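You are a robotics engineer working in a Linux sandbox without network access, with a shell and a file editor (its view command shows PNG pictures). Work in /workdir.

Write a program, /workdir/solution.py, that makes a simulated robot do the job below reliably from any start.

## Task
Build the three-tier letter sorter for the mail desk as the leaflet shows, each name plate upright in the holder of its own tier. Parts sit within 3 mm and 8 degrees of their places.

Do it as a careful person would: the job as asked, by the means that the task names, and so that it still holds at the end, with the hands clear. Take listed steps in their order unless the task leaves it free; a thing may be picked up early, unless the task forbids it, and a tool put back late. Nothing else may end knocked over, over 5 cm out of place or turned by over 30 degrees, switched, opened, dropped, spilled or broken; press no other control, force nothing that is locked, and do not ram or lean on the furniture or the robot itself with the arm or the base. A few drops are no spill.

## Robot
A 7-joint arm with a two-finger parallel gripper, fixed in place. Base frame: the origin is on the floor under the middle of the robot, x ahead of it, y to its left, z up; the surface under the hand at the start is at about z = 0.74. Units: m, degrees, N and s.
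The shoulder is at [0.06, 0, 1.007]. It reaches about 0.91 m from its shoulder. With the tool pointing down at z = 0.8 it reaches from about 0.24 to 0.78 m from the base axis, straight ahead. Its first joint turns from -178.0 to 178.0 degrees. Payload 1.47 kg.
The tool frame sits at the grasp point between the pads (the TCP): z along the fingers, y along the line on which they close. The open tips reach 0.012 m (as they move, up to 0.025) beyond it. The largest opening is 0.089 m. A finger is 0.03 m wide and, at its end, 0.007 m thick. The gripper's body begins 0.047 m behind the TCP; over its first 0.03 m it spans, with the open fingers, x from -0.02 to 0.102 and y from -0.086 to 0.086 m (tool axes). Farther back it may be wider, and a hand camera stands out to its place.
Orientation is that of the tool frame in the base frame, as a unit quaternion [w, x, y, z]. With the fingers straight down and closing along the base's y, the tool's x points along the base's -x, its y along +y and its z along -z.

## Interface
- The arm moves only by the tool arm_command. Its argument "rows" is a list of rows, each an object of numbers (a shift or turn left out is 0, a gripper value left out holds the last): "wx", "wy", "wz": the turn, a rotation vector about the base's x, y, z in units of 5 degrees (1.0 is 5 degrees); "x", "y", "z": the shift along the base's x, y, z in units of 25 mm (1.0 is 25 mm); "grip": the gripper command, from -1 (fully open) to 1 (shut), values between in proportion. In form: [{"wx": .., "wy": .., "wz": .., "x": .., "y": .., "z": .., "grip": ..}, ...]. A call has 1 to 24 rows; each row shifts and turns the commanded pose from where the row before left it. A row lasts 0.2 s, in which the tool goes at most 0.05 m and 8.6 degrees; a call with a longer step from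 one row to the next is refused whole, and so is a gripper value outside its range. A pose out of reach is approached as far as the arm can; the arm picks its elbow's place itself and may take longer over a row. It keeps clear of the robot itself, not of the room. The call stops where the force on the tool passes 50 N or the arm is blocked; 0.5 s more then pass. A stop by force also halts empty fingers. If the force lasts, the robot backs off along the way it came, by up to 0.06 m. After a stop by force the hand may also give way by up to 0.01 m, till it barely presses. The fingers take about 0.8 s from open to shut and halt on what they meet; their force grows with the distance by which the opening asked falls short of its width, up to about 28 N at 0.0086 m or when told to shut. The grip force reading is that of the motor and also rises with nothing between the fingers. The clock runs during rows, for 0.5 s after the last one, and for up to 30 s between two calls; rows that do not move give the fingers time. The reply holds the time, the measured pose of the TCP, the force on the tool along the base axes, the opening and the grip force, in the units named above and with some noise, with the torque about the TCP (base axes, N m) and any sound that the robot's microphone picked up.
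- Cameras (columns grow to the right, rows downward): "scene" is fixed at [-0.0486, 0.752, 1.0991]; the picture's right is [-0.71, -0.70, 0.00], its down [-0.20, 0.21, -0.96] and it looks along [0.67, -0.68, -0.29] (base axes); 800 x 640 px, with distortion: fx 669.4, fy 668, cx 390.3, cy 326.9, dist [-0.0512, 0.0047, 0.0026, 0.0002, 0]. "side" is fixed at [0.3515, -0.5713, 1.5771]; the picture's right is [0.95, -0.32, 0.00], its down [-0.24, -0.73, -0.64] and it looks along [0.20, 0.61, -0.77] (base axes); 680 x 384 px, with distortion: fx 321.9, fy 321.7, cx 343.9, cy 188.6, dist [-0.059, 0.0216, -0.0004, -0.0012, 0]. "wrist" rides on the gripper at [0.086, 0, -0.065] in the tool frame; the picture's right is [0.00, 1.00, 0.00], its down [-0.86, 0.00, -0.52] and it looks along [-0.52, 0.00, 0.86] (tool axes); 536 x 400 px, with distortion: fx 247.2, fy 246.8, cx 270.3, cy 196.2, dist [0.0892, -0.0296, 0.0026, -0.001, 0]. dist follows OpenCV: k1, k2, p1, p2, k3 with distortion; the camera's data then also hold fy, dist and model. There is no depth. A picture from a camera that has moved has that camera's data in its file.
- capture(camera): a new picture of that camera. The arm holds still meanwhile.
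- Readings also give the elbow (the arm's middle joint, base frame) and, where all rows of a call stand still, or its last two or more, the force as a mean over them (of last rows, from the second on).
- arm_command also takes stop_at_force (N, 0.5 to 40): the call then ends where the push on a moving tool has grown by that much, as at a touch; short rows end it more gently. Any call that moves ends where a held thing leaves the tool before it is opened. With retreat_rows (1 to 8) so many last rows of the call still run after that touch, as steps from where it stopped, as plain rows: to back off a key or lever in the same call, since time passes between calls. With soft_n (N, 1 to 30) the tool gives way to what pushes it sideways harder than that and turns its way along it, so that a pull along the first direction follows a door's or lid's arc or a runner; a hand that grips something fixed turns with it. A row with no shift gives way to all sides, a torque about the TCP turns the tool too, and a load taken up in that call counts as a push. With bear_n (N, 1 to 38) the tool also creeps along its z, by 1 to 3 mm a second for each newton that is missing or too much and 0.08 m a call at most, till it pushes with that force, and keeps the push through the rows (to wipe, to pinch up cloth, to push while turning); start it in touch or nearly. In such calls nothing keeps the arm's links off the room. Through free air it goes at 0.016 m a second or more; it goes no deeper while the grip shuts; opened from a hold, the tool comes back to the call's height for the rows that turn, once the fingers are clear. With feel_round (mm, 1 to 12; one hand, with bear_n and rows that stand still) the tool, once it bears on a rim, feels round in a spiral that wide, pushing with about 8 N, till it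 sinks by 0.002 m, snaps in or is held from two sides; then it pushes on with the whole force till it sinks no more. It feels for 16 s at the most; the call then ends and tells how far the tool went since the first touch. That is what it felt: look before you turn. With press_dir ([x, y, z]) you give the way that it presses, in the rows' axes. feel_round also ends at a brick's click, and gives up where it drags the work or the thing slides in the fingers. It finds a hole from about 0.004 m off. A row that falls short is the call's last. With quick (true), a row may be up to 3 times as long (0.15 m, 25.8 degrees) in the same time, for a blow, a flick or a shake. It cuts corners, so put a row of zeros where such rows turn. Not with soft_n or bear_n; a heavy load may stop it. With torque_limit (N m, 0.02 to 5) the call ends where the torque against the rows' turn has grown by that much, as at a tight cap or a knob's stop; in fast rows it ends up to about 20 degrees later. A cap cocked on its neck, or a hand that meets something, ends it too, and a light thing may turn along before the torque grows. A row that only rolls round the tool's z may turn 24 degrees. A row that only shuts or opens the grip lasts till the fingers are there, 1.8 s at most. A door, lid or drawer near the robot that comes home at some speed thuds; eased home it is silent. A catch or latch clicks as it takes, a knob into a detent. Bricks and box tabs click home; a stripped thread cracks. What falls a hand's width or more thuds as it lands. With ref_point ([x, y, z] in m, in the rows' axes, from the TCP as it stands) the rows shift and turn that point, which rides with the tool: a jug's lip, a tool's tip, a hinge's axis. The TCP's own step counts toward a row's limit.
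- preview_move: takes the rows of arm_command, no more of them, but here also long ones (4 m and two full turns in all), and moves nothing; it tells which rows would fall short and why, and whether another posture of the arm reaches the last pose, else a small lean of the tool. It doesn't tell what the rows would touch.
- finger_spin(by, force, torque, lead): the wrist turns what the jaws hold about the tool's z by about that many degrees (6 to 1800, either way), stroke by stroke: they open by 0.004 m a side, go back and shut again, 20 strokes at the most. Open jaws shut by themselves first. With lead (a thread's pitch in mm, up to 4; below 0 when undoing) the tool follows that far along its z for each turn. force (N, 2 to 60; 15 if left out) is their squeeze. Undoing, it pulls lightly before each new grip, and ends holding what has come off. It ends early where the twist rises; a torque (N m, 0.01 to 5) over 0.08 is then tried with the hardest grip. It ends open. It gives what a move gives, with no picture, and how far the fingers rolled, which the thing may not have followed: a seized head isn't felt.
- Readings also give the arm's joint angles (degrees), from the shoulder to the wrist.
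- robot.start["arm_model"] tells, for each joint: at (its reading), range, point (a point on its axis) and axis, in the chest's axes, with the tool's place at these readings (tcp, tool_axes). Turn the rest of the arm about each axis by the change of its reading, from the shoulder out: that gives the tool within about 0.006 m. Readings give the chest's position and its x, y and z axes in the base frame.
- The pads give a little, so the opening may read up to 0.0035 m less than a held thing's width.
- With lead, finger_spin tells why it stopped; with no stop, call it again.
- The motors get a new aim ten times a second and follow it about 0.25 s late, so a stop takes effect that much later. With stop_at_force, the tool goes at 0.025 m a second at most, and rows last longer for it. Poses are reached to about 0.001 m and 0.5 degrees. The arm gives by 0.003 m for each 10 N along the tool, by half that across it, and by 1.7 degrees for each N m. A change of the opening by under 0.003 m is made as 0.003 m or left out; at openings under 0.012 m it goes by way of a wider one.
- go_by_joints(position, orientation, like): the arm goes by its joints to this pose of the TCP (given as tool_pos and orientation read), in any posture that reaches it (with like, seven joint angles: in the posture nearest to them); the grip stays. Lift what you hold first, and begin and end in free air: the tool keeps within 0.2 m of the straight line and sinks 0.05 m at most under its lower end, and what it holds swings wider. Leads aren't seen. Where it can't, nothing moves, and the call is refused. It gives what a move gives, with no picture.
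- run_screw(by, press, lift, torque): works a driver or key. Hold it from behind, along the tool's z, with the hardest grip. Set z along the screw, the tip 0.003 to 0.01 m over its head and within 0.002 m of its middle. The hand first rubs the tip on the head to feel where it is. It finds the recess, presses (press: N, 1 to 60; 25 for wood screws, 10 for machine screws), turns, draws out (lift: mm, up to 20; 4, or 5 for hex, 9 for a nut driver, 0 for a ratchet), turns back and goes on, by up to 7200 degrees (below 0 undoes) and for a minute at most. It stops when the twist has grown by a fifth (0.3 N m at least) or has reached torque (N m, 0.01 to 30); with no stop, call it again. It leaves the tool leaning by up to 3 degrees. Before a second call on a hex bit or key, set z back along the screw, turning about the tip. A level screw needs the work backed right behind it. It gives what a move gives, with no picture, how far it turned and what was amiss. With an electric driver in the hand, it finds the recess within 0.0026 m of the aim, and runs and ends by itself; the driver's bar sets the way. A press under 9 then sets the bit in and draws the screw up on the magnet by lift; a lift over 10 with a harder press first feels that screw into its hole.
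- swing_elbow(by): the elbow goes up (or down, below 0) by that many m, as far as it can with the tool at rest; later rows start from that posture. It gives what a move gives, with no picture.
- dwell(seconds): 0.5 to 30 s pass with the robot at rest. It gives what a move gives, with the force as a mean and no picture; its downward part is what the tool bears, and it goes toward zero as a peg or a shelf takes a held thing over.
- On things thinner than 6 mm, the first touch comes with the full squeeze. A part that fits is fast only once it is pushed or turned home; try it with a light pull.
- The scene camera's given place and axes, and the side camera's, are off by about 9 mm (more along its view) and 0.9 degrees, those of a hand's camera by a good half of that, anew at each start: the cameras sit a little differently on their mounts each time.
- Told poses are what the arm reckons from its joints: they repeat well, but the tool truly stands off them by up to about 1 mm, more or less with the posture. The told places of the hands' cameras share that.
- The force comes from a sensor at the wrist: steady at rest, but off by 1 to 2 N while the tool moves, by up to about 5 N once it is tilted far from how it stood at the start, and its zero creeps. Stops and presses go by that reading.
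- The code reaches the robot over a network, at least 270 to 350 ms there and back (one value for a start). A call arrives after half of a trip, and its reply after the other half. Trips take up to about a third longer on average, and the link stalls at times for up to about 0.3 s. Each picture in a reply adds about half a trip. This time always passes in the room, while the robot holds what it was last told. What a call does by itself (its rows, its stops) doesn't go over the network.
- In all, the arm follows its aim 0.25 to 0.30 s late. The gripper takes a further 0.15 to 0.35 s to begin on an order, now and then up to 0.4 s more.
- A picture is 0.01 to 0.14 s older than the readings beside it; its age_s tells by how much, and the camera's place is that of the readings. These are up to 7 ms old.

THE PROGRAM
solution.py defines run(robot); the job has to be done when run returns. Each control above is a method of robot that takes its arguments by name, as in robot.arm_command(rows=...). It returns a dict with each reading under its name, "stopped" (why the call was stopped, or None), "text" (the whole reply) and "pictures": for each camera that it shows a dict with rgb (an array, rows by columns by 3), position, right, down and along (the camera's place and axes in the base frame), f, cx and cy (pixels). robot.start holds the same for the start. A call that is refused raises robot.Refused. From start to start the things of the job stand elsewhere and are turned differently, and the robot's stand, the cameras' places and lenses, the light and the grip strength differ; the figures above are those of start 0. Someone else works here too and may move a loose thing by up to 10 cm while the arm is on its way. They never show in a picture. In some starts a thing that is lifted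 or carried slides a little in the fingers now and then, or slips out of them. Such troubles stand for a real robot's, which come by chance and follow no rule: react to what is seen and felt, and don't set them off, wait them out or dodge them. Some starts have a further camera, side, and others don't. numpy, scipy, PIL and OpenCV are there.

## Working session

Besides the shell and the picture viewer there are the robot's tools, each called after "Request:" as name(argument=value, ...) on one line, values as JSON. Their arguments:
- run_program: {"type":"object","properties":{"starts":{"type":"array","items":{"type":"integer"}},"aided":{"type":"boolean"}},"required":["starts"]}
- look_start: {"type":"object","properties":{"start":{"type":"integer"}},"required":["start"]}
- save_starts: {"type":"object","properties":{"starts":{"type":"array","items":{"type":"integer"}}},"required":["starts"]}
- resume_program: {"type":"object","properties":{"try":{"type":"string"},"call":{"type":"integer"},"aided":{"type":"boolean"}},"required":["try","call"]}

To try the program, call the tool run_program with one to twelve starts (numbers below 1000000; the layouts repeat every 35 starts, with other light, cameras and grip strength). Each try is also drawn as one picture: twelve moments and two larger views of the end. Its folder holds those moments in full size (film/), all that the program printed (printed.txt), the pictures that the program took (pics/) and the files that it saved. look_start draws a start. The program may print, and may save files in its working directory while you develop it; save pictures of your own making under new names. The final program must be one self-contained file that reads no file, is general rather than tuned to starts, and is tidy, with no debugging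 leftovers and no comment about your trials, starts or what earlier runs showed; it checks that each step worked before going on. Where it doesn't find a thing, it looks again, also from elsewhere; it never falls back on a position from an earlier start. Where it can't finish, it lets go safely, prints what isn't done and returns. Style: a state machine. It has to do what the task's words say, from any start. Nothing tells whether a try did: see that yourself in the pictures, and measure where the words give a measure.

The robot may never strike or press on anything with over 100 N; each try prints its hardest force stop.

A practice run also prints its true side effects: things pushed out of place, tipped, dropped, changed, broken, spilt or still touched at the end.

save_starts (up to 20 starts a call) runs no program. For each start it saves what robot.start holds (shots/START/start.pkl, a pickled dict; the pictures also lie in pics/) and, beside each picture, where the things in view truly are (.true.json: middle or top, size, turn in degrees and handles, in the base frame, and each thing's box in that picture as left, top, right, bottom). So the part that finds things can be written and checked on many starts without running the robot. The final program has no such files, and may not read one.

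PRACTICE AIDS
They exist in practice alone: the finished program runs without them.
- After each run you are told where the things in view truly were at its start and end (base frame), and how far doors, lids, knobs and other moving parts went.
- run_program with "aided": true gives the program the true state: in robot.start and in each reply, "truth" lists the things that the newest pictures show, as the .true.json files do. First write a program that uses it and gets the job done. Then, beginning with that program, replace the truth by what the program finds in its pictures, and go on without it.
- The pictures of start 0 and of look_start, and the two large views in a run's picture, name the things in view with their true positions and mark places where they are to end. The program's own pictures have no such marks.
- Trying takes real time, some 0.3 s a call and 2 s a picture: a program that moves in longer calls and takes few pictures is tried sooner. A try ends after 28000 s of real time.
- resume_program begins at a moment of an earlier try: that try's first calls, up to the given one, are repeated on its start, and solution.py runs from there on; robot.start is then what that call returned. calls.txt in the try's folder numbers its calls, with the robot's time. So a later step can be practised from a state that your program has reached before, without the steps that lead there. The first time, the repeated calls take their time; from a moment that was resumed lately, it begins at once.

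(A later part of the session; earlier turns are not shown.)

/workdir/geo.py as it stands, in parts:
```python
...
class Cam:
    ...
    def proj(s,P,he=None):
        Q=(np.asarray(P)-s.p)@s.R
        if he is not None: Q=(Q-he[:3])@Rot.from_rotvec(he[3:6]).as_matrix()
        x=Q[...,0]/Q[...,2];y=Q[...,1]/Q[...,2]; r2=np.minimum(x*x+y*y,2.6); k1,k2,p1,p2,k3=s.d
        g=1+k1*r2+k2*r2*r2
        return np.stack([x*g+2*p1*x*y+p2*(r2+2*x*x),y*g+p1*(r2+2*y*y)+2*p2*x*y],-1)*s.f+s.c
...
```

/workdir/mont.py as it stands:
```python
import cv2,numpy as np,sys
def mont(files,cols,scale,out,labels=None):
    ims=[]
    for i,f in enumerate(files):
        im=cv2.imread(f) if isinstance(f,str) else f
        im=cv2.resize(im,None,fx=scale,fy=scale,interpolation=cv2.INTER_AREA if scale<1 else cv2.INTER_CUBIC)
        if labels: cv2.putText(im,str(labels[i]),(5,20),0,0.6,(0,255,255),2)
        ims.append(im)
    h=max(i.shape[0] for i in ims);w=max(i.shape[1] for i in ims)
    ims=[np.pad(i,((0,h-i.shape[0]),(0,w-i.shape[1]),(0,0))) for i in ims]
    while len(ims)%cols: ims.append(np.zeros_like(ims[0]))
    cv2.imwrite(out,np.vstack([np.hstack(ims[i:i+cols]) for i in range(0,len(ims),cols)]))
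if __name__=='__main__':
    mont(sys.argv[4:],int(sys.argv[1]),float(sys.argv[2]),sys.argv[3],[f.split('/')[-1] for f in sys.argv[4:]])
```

```bash
cd /workdir; cat runs/006_start3/printed.txt | cut -c1-170
```

```text
 3.0 [0.4198, 0.1, 0.9997] [1.799e+02 1.000e-01 1.000e+02] F [-0.2, -0.1, -0.5] T [0.0, -0.03, 0.0] w 0.0888 0.1  
 6.5 [0.5302, -0.1701, 0.8506] [-179.9    0.     0. ] F [0.0, -0.2, 0.0] T [0.01, -0.01, -0.01] w 0.0888 0.0  
still 7.6 [0.53, -0.17, 0.8506] [ 1.8e+02 -1.0e-01  0.0e+00] F [-0.3, -0.6, -0.5] T [0.09, -0.04, -0.01] w 0.0888 0.1  
still 8.7 [0.53, -0.17, 0.8505] [ 1.8e+02 -1.0e-01  0.0e+00] F [-0.3, -0.6, -0.5] T [0.09, -0.04, 0.0] w 0.0888 0.0  
corr 9.8 [0.53, -0.17, 0.8506] [ 1.8e+02 -1.0e-01  0.0e+00] F [-0.3, -0.6, -0.5] T [0.09, -0.04, 0.0] w 0.0888 0.1  
corr 10.8 [0.5301, -0.1698, 0.8496] [ 1.8e+02 -1.0e-01  0.0e+00] F [0.0, -0.7, -0.3] T [0.11, 0.0, -0.01] w 0.0888 0.1  
corr 11.9 [0.5299, -0.1698, 0.8494] [-179.7    0.3    0. ] F [-0.3, -0.4, -0.1] T [0.07, -0.03, -0.02] w 0.0888 0.1  
corr 13.0 [0.5313, -0.1706, 0.8509] [180.   -0.2   0. ] F [0.3, -0.2, 0.0] T [0.03, 0.04, 0.0] w 0.0888 0.1  
0.2mm 14.1 [0.5311, -0.1706, 0.8506] [ 1.8e+02 -1.0e-01  0.0e+00] F [0.3, -0.3, -0.2] T [0.04, 0.05, -0.01] w 0.0888 0.0  
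0.2mm 15.2 [0.5312, -0.1706, 0.8507] [ 1.8e+02 -1.0e-01  0.0e+00] F [0.2, -0.3, -0.2] T [0.05, 0.03, 0.0] w 0.0888 0.0  
0.2mm 16.3 [0.5312, -0.1706, 0.8507] [ 1.8e+02 -1.0e-01  0.0e+00] F [0.2, -0.2, -0.3] T [0.04, 0.03, -0.01] w 0.0888 0.0  
0.2mm 17.4 [0.5312, -0.1705, 0.8507] [ 1.8e+02 -1.0e-01  0.0e+00] F [0.3, -0.3, -0.2] T [0.05, 0.05, -0.01] w 0.0888 0.1  
w0.0888 18.5 [0.5312, -0.1706, 0.8507] [ 1.8e+02 -1.0e-01  0.0e+00] F [0.2, -0.3, -0.3] T [0.04, 0.03, 0.0] w 0.0888 0.0  
w0.06 20.7 [0.5312, -0.1705, 0.8507] [179.5   0.2  -0. ] F [-0.2, -0.2, -0.3] T [0.04, -0.03, 0.0] w 0.0601 0.1  
w0.04 22.9 [0.5312, -0.1705, 0.8507] [179.5   0.2  -0. ] F [-0.2, -0.2, -0.2] T [0.04, -0.03, 0.01] w 0.04 0.2  
w0.03 24.6 [0.5312, -0.1705, 0.8507] [179.5   0.2  -0. ] F [-0.3, -0.2, -0.2] T [0.04, -0.05, 0.01] w 0.03 0.1  
w0.02 27.0 [0.5312, -0.1705, 0.8507] [179.5   0.2  -0. ] F [-0.2, -0.2, -0.2] T [0.03, -0.04, 0.01] w 0.02 0.1  
w0.015 29.1 [0.5312, -0.1705, 0.8507] [179.5   0.2  -0. ] F [-0.2, -0.1, -0.3] T [0.01, -0.04, 0.0] w 0.0148 0.1  
w0.008 31.1 [0.5312, -0.1705, 0.8507] [179.5   0.2  -0. ] F [0.0, 0.0, -0.1] T [0.02, 0.0, 0.0] w 0.008 0.0  
w0.0 33.0 [0.5312, -0.1705, 0.8507] [179.5   0.2  -0. ] F [-0.2, 0.0, -0.1] T [0.01, -0.04, 0.01] w 0.0 21.1  
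STOP stopped in row 6: the force on the tool changed by as much as was asked; the commanded pose now lies on the row's line, as far along as the tool got
touch0.0 43.0 [0.3303, 0.0564, 0.7646] [-179.7   -0.3   90.2] F [-0.1, 0.3, 0.2] T [0.0, -0.02, 0.02] w 0.0 21.4 stopped in row 6: the force on the tool changed by as muc
t: 43.0
tool_pos: [0.3303, 0.0564, 0.7646]
orientation: [-0.004, 0.706, 0.708, 0.0]
ft_force: [-0.1, 0.3, 0.2]
wrist_torque: [0.0, -0.02, 0.02]
grip_width: 0.0
gripper_force: 21.4
joint angles: [51.8, -11.6, -46.2, 167.3, -21.3, 22.5, -64.1]
elbow: [0.075, -0.0419, 1.3009]
joints allow a turn about the tool's z of: [250.0, -140.0]
chest position: [-0.0001, -0.0, 1.007]
chest axes: [[1.0, 0.0, 0.0], [0.0, 1.0, 0.0], [0.0, 0.0, 1.0]]
stopped in row 6: the force on the tool changed by as much as was asked; the commanded pose now lies on the row's line, as far along as the tool got
STOP stopped in row 5: the force on the tool changed by as much as was asked; the commanded pose now lies on the row's line, as far along as the tool got
touch0.015 48.6 [0.3301, 0.0556, 0.7658] [-179.7   -0.3   90.2] F [0.0, -0.1, 0.4] T [0.05, 0.0, 0.01] w 0.0148 0.0 stopped in row 5: the force on the tool changed by as 
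STOP stopped in row 5: the force on the tool changed by as much as was asked; the commanded pose now lies on the row's line, as far along as the tool got
touch0.03 54.4 [0.3296, 0.0561, 0.7654] [-179.7   -0.3   90.2] F [-0.1, 0.1, -0.2] T [0.01, -0.03, 0.0] w 0.03 0.1 stopped in row 5: the force on the tool changed by as m
STOP stopped in row 7: the force on the tool changed by as much as was asked; the commanded pose now lies on the row's line, as far along as the tool got
touch0.06 60.6 [0.3306, 0.0561, 0.7616] [-179.7   -0.3   90.2] F [-0.1, -0.1, 0.4] T [0.01, -0.01, 0.0] w 0.0601 0.2 stopped in row 7: the force on the tool changed by as
at plate 73.2 [0.3587, 0.4781, 0.7901] [-180.     0.3   90.2] F [0.4, -0.4, -0.3] T [0.06, 0.06, 0.02] w 0.02 0.0  
grip 74.9 [0.3585, 0.4779, 0.7899] [-1.796e+02  1.000e-01  9.020e+01] F [0.3, -0.3, -0.1] T [0.05, 0.06, 0.0] w 0.0028 22.6  
 77.2 [0.359, 0.4776, 0.8099] [179.9   0.2  90.1] F [-0.1, -0.3, -0.2] T [0.05, -0.02, -0.01] w 0.0028 23.5  
lift 78.7 [0.3577, 0.4767, 0.8889] [1.799e+02 1.000e-01 9.020e+01] F [-0.5, 0.2, -0.7] T [-0.04, -0.07, 0.0] w 0.0028 23.3  
hover 84.9 [0.3986, 0.0553, 0.8023] [ 1.798e+02 -1.000e-01  9.060e+01] F [-0.1, 0.1, -0.3] T [0.0, -0.03, 0.0] w 0.0028 22.8  
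dn 87.0 [0.3984, 0.0553, 0.8012] [ 1.798e+02 -1.000e-01  9.060e+01] F [-0.4, 0.1, 0.0] T [-0.01, -0.05, -0.02] w 0.0028 23.4  
dn 88.0 [0.3985, 0.0553, 0.8] [ 1.798e+02 -1.000e-01  9.060e+01] F [-0.4, -0.2, -0.3] T [0.04, -0.05, -0.01] w 0.0028 23.3  
dn 89.1 [0.3983, 0.0554, 0.7991] [ 1.798e+02 -1.000e-01  9.060e+01] F [-0.4, -0.5, -0.2] T [0.07, -0.06, -0.02] w 0.0028 23.3  
dn 90.2 [0.3982, 0.0551, 0.7982] [ 1.798e+02 -1.000e-01  9.060e+01] F [-0.3, -0.4, -0.6] T [0.07, -0.05, -0.01] w 0.0028 22.8  
dn 91.3 [0.3981, 0.0551, 0.7971] [ 1.798e+02 -1.000e-01  9.060e+01] F [-0.2, -0.3, -0.2] T [0.05, -0.03, 0.0] w 0.0028 23.2  
dn 92.3 [0.3983, 0.0553, 0.796] [ 1.798e+02 -1.000e-01  9.060e+01] F [-0.3, -0.4, 0.0] T [0.06, -0.04, 0.0] w 0.0028 23.1  
dn 93.4 [0.3981, 0.0552, 0.7949] [ 1.798e+02 -1.000e-01  9.060e+01] F [-0.1, -0.2, -0.2] T [0.02, -0.01, 0.01] w 0.0028 23.3  
dn 94.5 [0.399, 0.0546, 0.7939] [ 1.798e+02 -1.000e-01  9.060e+01] F [-0.3, -0.1, 0.1] T [0.01, -0.04, 0.01] w 0.0028 22.4  
dn 95.7 [0.3991, 0.055, 0.7926] [-179.5   -0.    90.7] F [0.6, -0.1, -0.4] T [0.03, 0.06, 0.01] w 0.0028 22.5  
dn 96.8 [0.3989, 0.0549, 0.7925] [-179.5   -0.    90.7] F [0.2, -0.1, -0.2] T [0.02, 0.02, 0.01] w 0.0028 22.7  
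dn 97.8 [0.3987, 0.055, 0.7913] [-179.5   -0.    90.7] F [-0.3, -0.2, -0.2] T [0.03, -0.03, 0.01] w 0.0028 23.2  
dn 98.9 [0.3986, 0.055, 0.7903] [-179.5   -0.    90.7] F [-0.1, -0.1, -0.2] T [0.0, -0.01, 0.0] w 0.0028 23.0  
dn 100.0 [0.3985, 0.0551, 0.7893] [-179.5   -0.    90.6] F [-0.3, 0.0, -0.3] T [0.0, -0.05, 0.01] w 0.0028 23.2  
dn 101.1 [0.3984, 0.0553, 0.7883] [-179.5   -0.    90.6] F [-0.5, 0.0, -0.1] T [-0.01, -0.07, -0.01] w 0.0028 23.2  
dn 102.2 [0.3984, 0.0549, 0.7871] [-179.5   -0.    90.6] F [-0.2, -0.2, 0.3] T [0.02, -0.06, 0.0] w 0.0028 23.1  
dn 103.2 [0.3983, 0.0548, 0.7863] [-179.5   -0.    90.6] F [-0.1, 0.0, 0.1] T [0.0, -0.05, 0.0] w 0.0028 23.4  
dn 104.3 [0.3986, 0.0551, 0.7856] [-179.5    0.2   90.6] F [-0.5, 0.0, 1.3] T [0.03, -0.07, -0.01] w 0.0028 23.1  
dn 105.4 [0.3987, 0.055, 0.7856] [-179.5    0.2   90.6] F [-1.2, -0.4, 3.3] T [-0.01, -0.05, 0.0] w 0.0028 22.7  
dn 106.5 [0.3989, 0.0551, 0.7855] [-179.5    0.2   90.6] F [-2.3, -0.7, 6.4] T [-0.02, 0.0, 0.0] w 0.0028 23.2  
dn 107.5 [0.3992, 0.0552, 0.7853] [-1.794e+02  1.000e-01  9.060e+01] F [-3.4, -0.9, 9.4] T [-0.05, 0.05, 0.01] w 0.0028 23.0  
dn 108.6 [0.3995, 0.0553, 0.7853] [-179.5    0.2   90.6] F [-3.4, -2.3, 12.4] T [-0.02, 0.04, 0.0] w 0.0028 22.9  
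dn 109.7 [0.3997, 0.0554, 0.7852] [-1.796e+02  1.000e-01  9.060e+01] F [-4.0, -0.8, 14.6] T [-0.04, 0.03, -0.01] w 0.0028 23.3  
dn 110.8 [0.3997, 0.0554, 0.7852] [-179.5    0.2   90.6] F [-5.4, -1.1, 17.9] T [-0.05, 0.08, -0.01] w 0.0028 22.6  
dn 111.9 [0.3999, 0.0556, 0.7854] [-179.5   -0.    90.6] F [-6.7, -1.2, 21.0] T [-0.06, 0.12, -0.01] w 0.0028 22.7  
dn 113.0 [0.4, 0.0556, 0.7853] [-179.5   -0.    90.6] F [-7.8, -1.3, 24.1] T [-0.04, 0.18, -0.02] w 0.0032 22.9  
dn 114.1 [0.4, 0.0554, 0.7847] [-1.794e+02 -1.000e-01  9.060e+01] F [-8.8, -1.4, 25.7] T [0.01, 0.18, -0.03] w 0.0032 23.3  
 117.3 [0.3997, 0.0553, 0.7849] [-179.5   -0.    90.6] F [-0.2, -0.3, -0.1] T [0.04, -0.03, -0.01] w 0.02 0.0  
at riser 131.0 [0.4553, 0.488, 0.8063] [179.7   0.2  90.2] F [-0.3, 0.0, -0.2] T [0.0, -0.05, -0.01] w 0.0349 0.1  
grip 132.7 [0.4553, 0.488, 0.8063] [179.6   0.2  90.2] F [-0.3, 0.1, -0.2] T [-0.01, -0.05, -0.01] w 0.0148 25.5  
 134.9 [0.4559, 0.4875, 0.8262] [-1.799e+02 -1.000e-01  8.970e+01] F [-0.3, 0.4, -0.8] T [-0.08, -0.04, 0.0] w 0.0148 25.7  
lift 136.3 [0.4551, 0.4875, 0.9056] [-179.8   -0.    90.2] F [-0.1, 0.0, -0.2] T [0.0, -0.02, 0.01] w 0.0148 26.2  
hover 142.1 [0.4376, 0.1499, 0.8388] [1.799e+02 1.000e-01 8.980e+01] F [-0.6, 0.1, -0.8] T [-0.03, -0.11, -0.01] w 0.0148 26.1  
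dn 144.2 [0.4379, 0.1498, 0.8374] [1.799e+02 1.000e-01 8.980e+01] F [-0.6, -0.2, -0.6] T [0.03, -0.1, 0.0] w 0.0148 25.8  
dn 145.3 [0.4377, 0.1498, 0.8365] [1.799e+02 1.000e-01 8.980e+01] F [-0.5, -0.3, -0.5] T [0.06, -0.07, 0.0] w 0.0148 25.8  
dn 146.3 [0.4377, 0.1497, 0.8365] [1.799e+02 1.000e-01 8.980e+01] F [-0.5, -0.1, -0.5] T [0.03, -0.07, 0.0] w 0.0148 25.9  
dn 147.4 [0.4376, 0.1498, 0.8355] [1.799e+02 1.000e-01 8.980e+01] F [-0.5, -0.1, -0.3] T [0.03, -0.07, 0.0] w 0.0148 25.8  
dn 148.5 [0.4376, 0.1498, 0.8345] [1.799e+02 1.000e-01 8.980e+01] F [-0.6, -0.1, -0.3] T [0.01, -0.1, 0.0] w 0.0148 25.7  
dn 149.6 [0.4374, 0.1496, 0.8331] [1.799e+02 1.000e-01 8.980e+01] F [-0.6, -0.1, -0.3] T [0.01, -0.1, 0.01] w 0.0148 25.7  
dn 150.7 [0.4377, 0.1496, 0.8323] [1.799e+02 1.000e-01 8.980e+01] F [-0.2, 0.0, -0.6] T [-0.01, -0.03, 0.01] w 0.0148 26.3  
dn 151.8 [0.4373, 0.1496, 0.8311] [1.799e+02 1.000e-01 8.980e+01] F [-0.1, -0.2, -0.2] T [0.03, -0.01, -0.01] w 0.0148 25.5  
dn 152.9 [0.4375, 0.1497, 0.8301] [1.799e+02 1.000e-01 8.980e+01] F [0.0, -0.3, -0.2] T [0.04, 0.0, -0.01] w 0.0148 26.2  
dn 154.0 [0.4376, 0.1495, 0.829] [1.799e+02 1.000e-01 8.980e+01] F [-0.1, -0.2, -0.3] T [0.01, -0.02, -0.01] w 0.0148 26.2  
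dn 155.1 [0.4375, 0.1497, 0.8278] [1.799e+02 1.000e-01 8.980e+01] F [0.1, -0.1, -0.5] T [0.01, 0.0, -0.01] w 0.0148 25.7  
dn 156.2 [0.4377, 0.1495, 0.8267] [1.799e+02 1.000e-01 8.980e+01] F [-0.3, 0.1, -0.4] T [-0.02, -0.04, 0.0] w 0.0148 25.4  
dn 157.2 [0.4376, 0.1495, 0.8257] [1.799e+02 1.000e-01 8.980e+01] F [-0.6, -0.1, -0.4] T [0.0, -0.09, 0.0] w 0.0148 25.9  
dn 158.3 [0.4376, 0.1495, 0.8257] [1.799e+02 1.000e-01 8.980e+01] F [-0.4, 0.0, -0.7] T [0.01, -0.08, 0.01] w 0.0148 25.8  
dn 159.4 [0.4377, 0.1496, 0.8244] [1.799e+02 1.000e-01 8.980e+01] F [-0.5, -0.1, -0.4] T [0.0, -0.07, 0.0] w 0.0148 25.6  
dn 160.5 [0.4376, 0.1496, 0.8233] [1.799e+02 1.000e-01 8.980e+01] F [-0.3, 0.0, 0.1] T [-0.01, -0.05, -0.01] w 0.0148 26.2  
dn 161.6 [0.4376, 0.1494, 0.822] [1.799e+02 1.000e-01 8.980e+01] F [-0.2, 0.0, 0.1] T [-0.01, -0.03, -0.01] w 0.0148 25.9  
dn 162.7 [0.4376, 0.1496, 0.8211] [1.799e+02 1.000e-01 8.980e+01] F [-0.2, 0.1, 0.0] T [-0.01, -0.07, 0.01] w 0.0148 26.2  
dn 163.7 [0.4377, 0.1495, 0.82] [1.799e+02 1.000e-01 8.980e+01] F [-0.4, -0.3, 0.5] T [0.07, -0.08, 0.01] w 0.0148 25.9  
dn 164.8 [0.4376, 0.1494, 0.82] [1.799e+02 1.000e-01 8.980e+01] F [-1.2, -0.8, 2.7] T [0.06, -0.05, 0.0] w 0.0148 25.6  
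dn 165.9 [0.4377, 0.1495, 0.82] [1.799e+02 1.000e-01 8.980e+01] F [-2.2, -1.2, 5.2] T [0.03, -0.02, 0.0] w 0.0148 26.1  
dn 167.0 [0.4377, 0.1495, 0.82] [179.9   0.2  89.8] F [-3.2, -1.6, 7.7] T [0.01, 0.01, 0.0] w 0.0148 25.8  
dn 168.1 [0.4378, 0.1495, 0.82] [180.    0.2  89.8] F [-4.3, -2.2, 10.2] T [0.0, 0.04, 0.0] w 0.0148 25.6  
dn 169.2 [0.4379, 0.1495, 0.82] [180.    0.2  89.8] F [-5.3, -2.7, 12.6] T [-0.01, 0.07, 0.0] w 0.0148 25.7  
dn 170.3 [0.438, 0.1496, 0.82] [180.    0.2  89.8] F [-6.3, -3.3, 15.1] T [-0.01, 0.11, 0.0] w 0.0148 25.5  
dn 171.4 [0.4382, 0.1497, 0.8198] [180.    0.2  89.8] F [-7.1, -3.5, 17.2] T [-0.02, 0.14, 0.01] w 0.0148 26.0  
dn 172.5 [0.438, 0.1499, 0.8196] [ 1.799e+02 -1.000e-01  8.980e+01] F [-6.4, -2.4, 17.2] T [0.02, 0.17, 0.0] w 0.0148 25.5  
dn 173.6 [0.4382, 0.15, 0.8191] [ 1.799e+02 -1.000e-01  8.980e+01] F [-6.6, -2.3, 17.2] T [-0.01, 0.13, 0.01] w 0.0148 26.6  
dn 174.7 [0.4386, 0.1501, 0.8172] [ 1.799e+02 -1.000e-01  8.980e+01] F [-6.0, -1.9, 17.2] T [-0.02, 0.19, 0.01] w 0.0148 25.8  
dn 175.8 [0.4387, 0.1502, 0.8168] [ 1.799e+02 -1.000e-01  8.980e+01] F [-6.3, -2.3, 17.6] T [-0.01, 0.19, 0.01] w 0.0148 26.3  
dn 176.8 [0.4388, 0.1505, 0.8163] [ 1.799e+02 -1.000e-01  8.980e+01] F [-6.4, -2.4, 17.8] T [-0.01, 0.19, 0.0] w 0.0148 25.4  
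dn 177.9 [0.4386, 0.1505, 0.8142] [179.8  -0.   89.9] F [-5.5, -1.8, 15.9] T [0.01, 0.19, 0.0] w 0.0148 26.2  
 180.6 [0.4384, 0.1506, 0.8142] [1.799e+02 1.000e-01 8.980e+01] F [-0.2, -0.2, 0.0] T [0.01, -0.02, 0.01] w 0.0349 0.1  
```

```bash
cd /workdir; python3 -c "
from mont import *
import pickle
L=pickle.load(open('runs/006_start3/log.pkl','rb'))
print([t for t,r in L])
I=[(t,r['pictures']['wrist']['rgb'][...,::-1].copy()) for t,r in L if 'wrist' in r['pictures']]
ix=[0,3,7,8,10,11,13,14,15,16,17,19]
mont([I[i][1] for i in ix],4,0.9,'v/a.png',[I[i][0] for i in ix])
"
```

```text
['w0.0888', 'w0.06', 'w0.04', 'w0.03', 'w0.02', 'w0.015', 'w0.008', 'w0.0', 'plate hover', 'plate grip', 'plate lift', 'plate over', 'plate over', 'plate in', 'plate done', 'riser hover', 'riser grip', 'riser lift', 'riser over', 'riser over', 'riser in', 'riser done']
```

View /workdir/v/a.png

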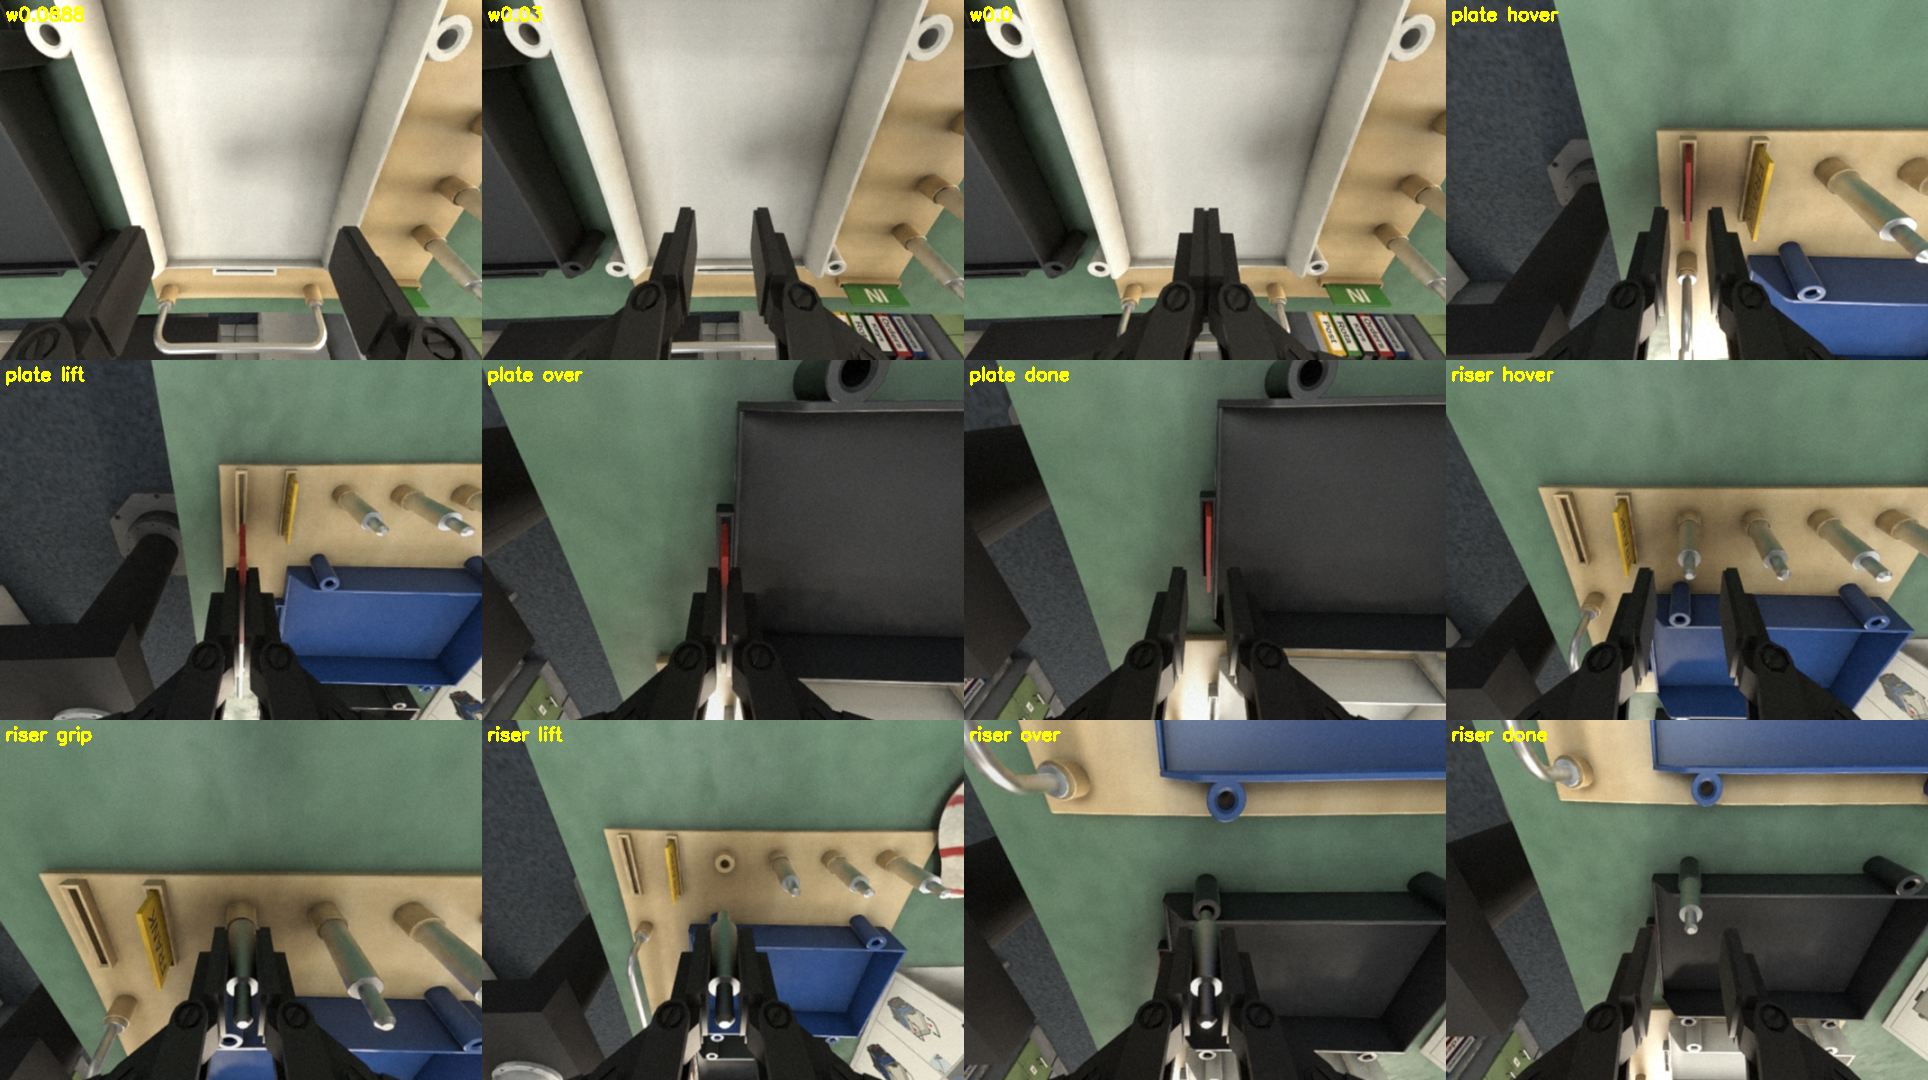

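```bash
cd /workdir; cat > truth.py <<'E'
import json,glob
def truth(s):
    T={}
    for f in glob.glob(f'/workdir/shots/{s%35}/pics/*.true.json'):
        for t in json.load(open(f))['things']: T[(t['name'],tuple(t['centre']))]=t
    return list(T.values())
E
python3 -c "
from truth import *
import numpy as np
out=[]
for s in range(35):
    T=truth(s);r=lambda n:[round(float(np.hypot(t['centre'][0]-.06,t['centre'][1])),2) for t in T if n in t['name']]
    out.append(f\"{s}: ris{sorted(r('riser'))[-3:]} pl{max(r('plate'))} yaw{sorted(set(int(t['yaw']) for t in T if 'plate' in t['name']))}\")
print('; '.join(out))
from mont import *
ims=[]
for s in range(35):
    import pickle
    from geo import *
    c=Cam(pickle.load(open(f'shots/{s}/start.pkl','rb'))['pictures']['scene'])
    T=truth(s);b=[t for t in T if 'blue' in t['name']][0]['centre'];w=[t for t in T if 'white' in t['name']][0]['centre']
    uv=c.proj([(b[0]+w[0])/2+0.26,(b[1]+w[1])/2,0.86]).astype(int)
    im=np.pad(c.rgb[...,::-1],((200,200),(200,200),(0,0)))[uv[1]+200-105:uv[1]+200+105,uv[0]+200-130:uv[0]+200+130]
    ims.append(im.copy())
mont(ims,7,1,'v/a.png',list(range(35)))
"
```

```text
0: ris[0.7, 0.74, 0.78] pl0.62 yaw[-90]; 1: ris[0.6, 0.61, 0.64] pl0.49 yaw[-90, -89]; 2: ris[0.71, 0.74, 0.78] pl0.65 yaw[-90]; 3: ris[0.66, 0.7, 0.74] pl0.59 yaw[-90]; 4: ris[0.63, 0.66, 0.67] pl0.52 yaw[-90, -86]; 5: ris[0.63, 0.65, 0.67] pl0.52 yaw[-90]; 6: ris[0.67, 0.7, 0.74] pl0.6 yaw[-90, -89]; 7: ris[0.66, 0.7, 0.74] pl0.59 yaw[-93, -90]; 8: ris[0.67, 0.7, 0.71] pl0.55 yaw[-90, -89]; 9: ris[0.66, 0.69, 0.73] pl0.59 yaw[-89, -87]; 10: ris[0.64, 0.64, 0.68] pl0.51 yaw[-90, -89]; 11: ris[0.74, 0.78, 0.81] pl0.67 yaw[-90]; 12: ris[0.63, 0.65, 0.67] pl0.52 yaw[-92, -90]; 13: ris[0.68, 0.71, 0.75] pl0.63 yaw[-90]; 14: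 ris[0.6, 0.63, 0.67] pl0.54 yaw[-90, -87]; 15: ris[0.71, 0.74, 0.78] pl0.65 yaw[-93, -90]; 16: ris[0.62, 0.66, 0.7] pl0.55 yaw[-90, -89]; 17: ris[0.63, 0.67, 0.71] pl0.56 yaw[-91, -90]; 18: ris[0.67, 0.69, 0.71] pl0.55 yaw[-90]; 19: ris[0.68, 0.68, 0.72] pl0.54 yaw[-90]; 20: ris[0.64, 0.67, 0.71] pl0.58 yaw[-90]; 21: ris[0.66, 0.7, 0.74] pl0.59 yaw[-91, -90]; 22: ris[0.65, 0.69, 0.73] pl0.58 yaw[-93, -90]; 23: ris[0.66, 0.7, 0.74] pl0.59 yaw[-90]; 24: ris[0.64, 0.67, 0.71] pl0.58 yaw[-90]; 25: ris[0.7, 0.74, 0.78] pl0.62 yaw[-90]; 26: ris[0.67, 0.7, 0.74] pl0.6 yaw[-92, -90]; 27: ris[0.67, 0.7, 0.74] pl0.6 yaw[-90]; 28: ris[0.6, 0.61, 0.64] pl0.49 yaw[-95, -90]; 29: ris[0.71, 0.73, 0.75] pl0.58 yaw[-90]; 30: ris[0.67, 0.69, 0.71] pl0.55 yaw[-90, -86]; 31: ris[0.63, 0.67, 0.71] pl0.56 yaw[-90]; 32: ris[0.67, 0.69, 0.71] pl0.55 yaw[-90, -89]; 33: ris[0.7, 0.74, 0.78] pl0.63 yaw[-94, -90]; 34: ris[0.6, 0.63, 0.67] pl0.54 yaw[-90]
```

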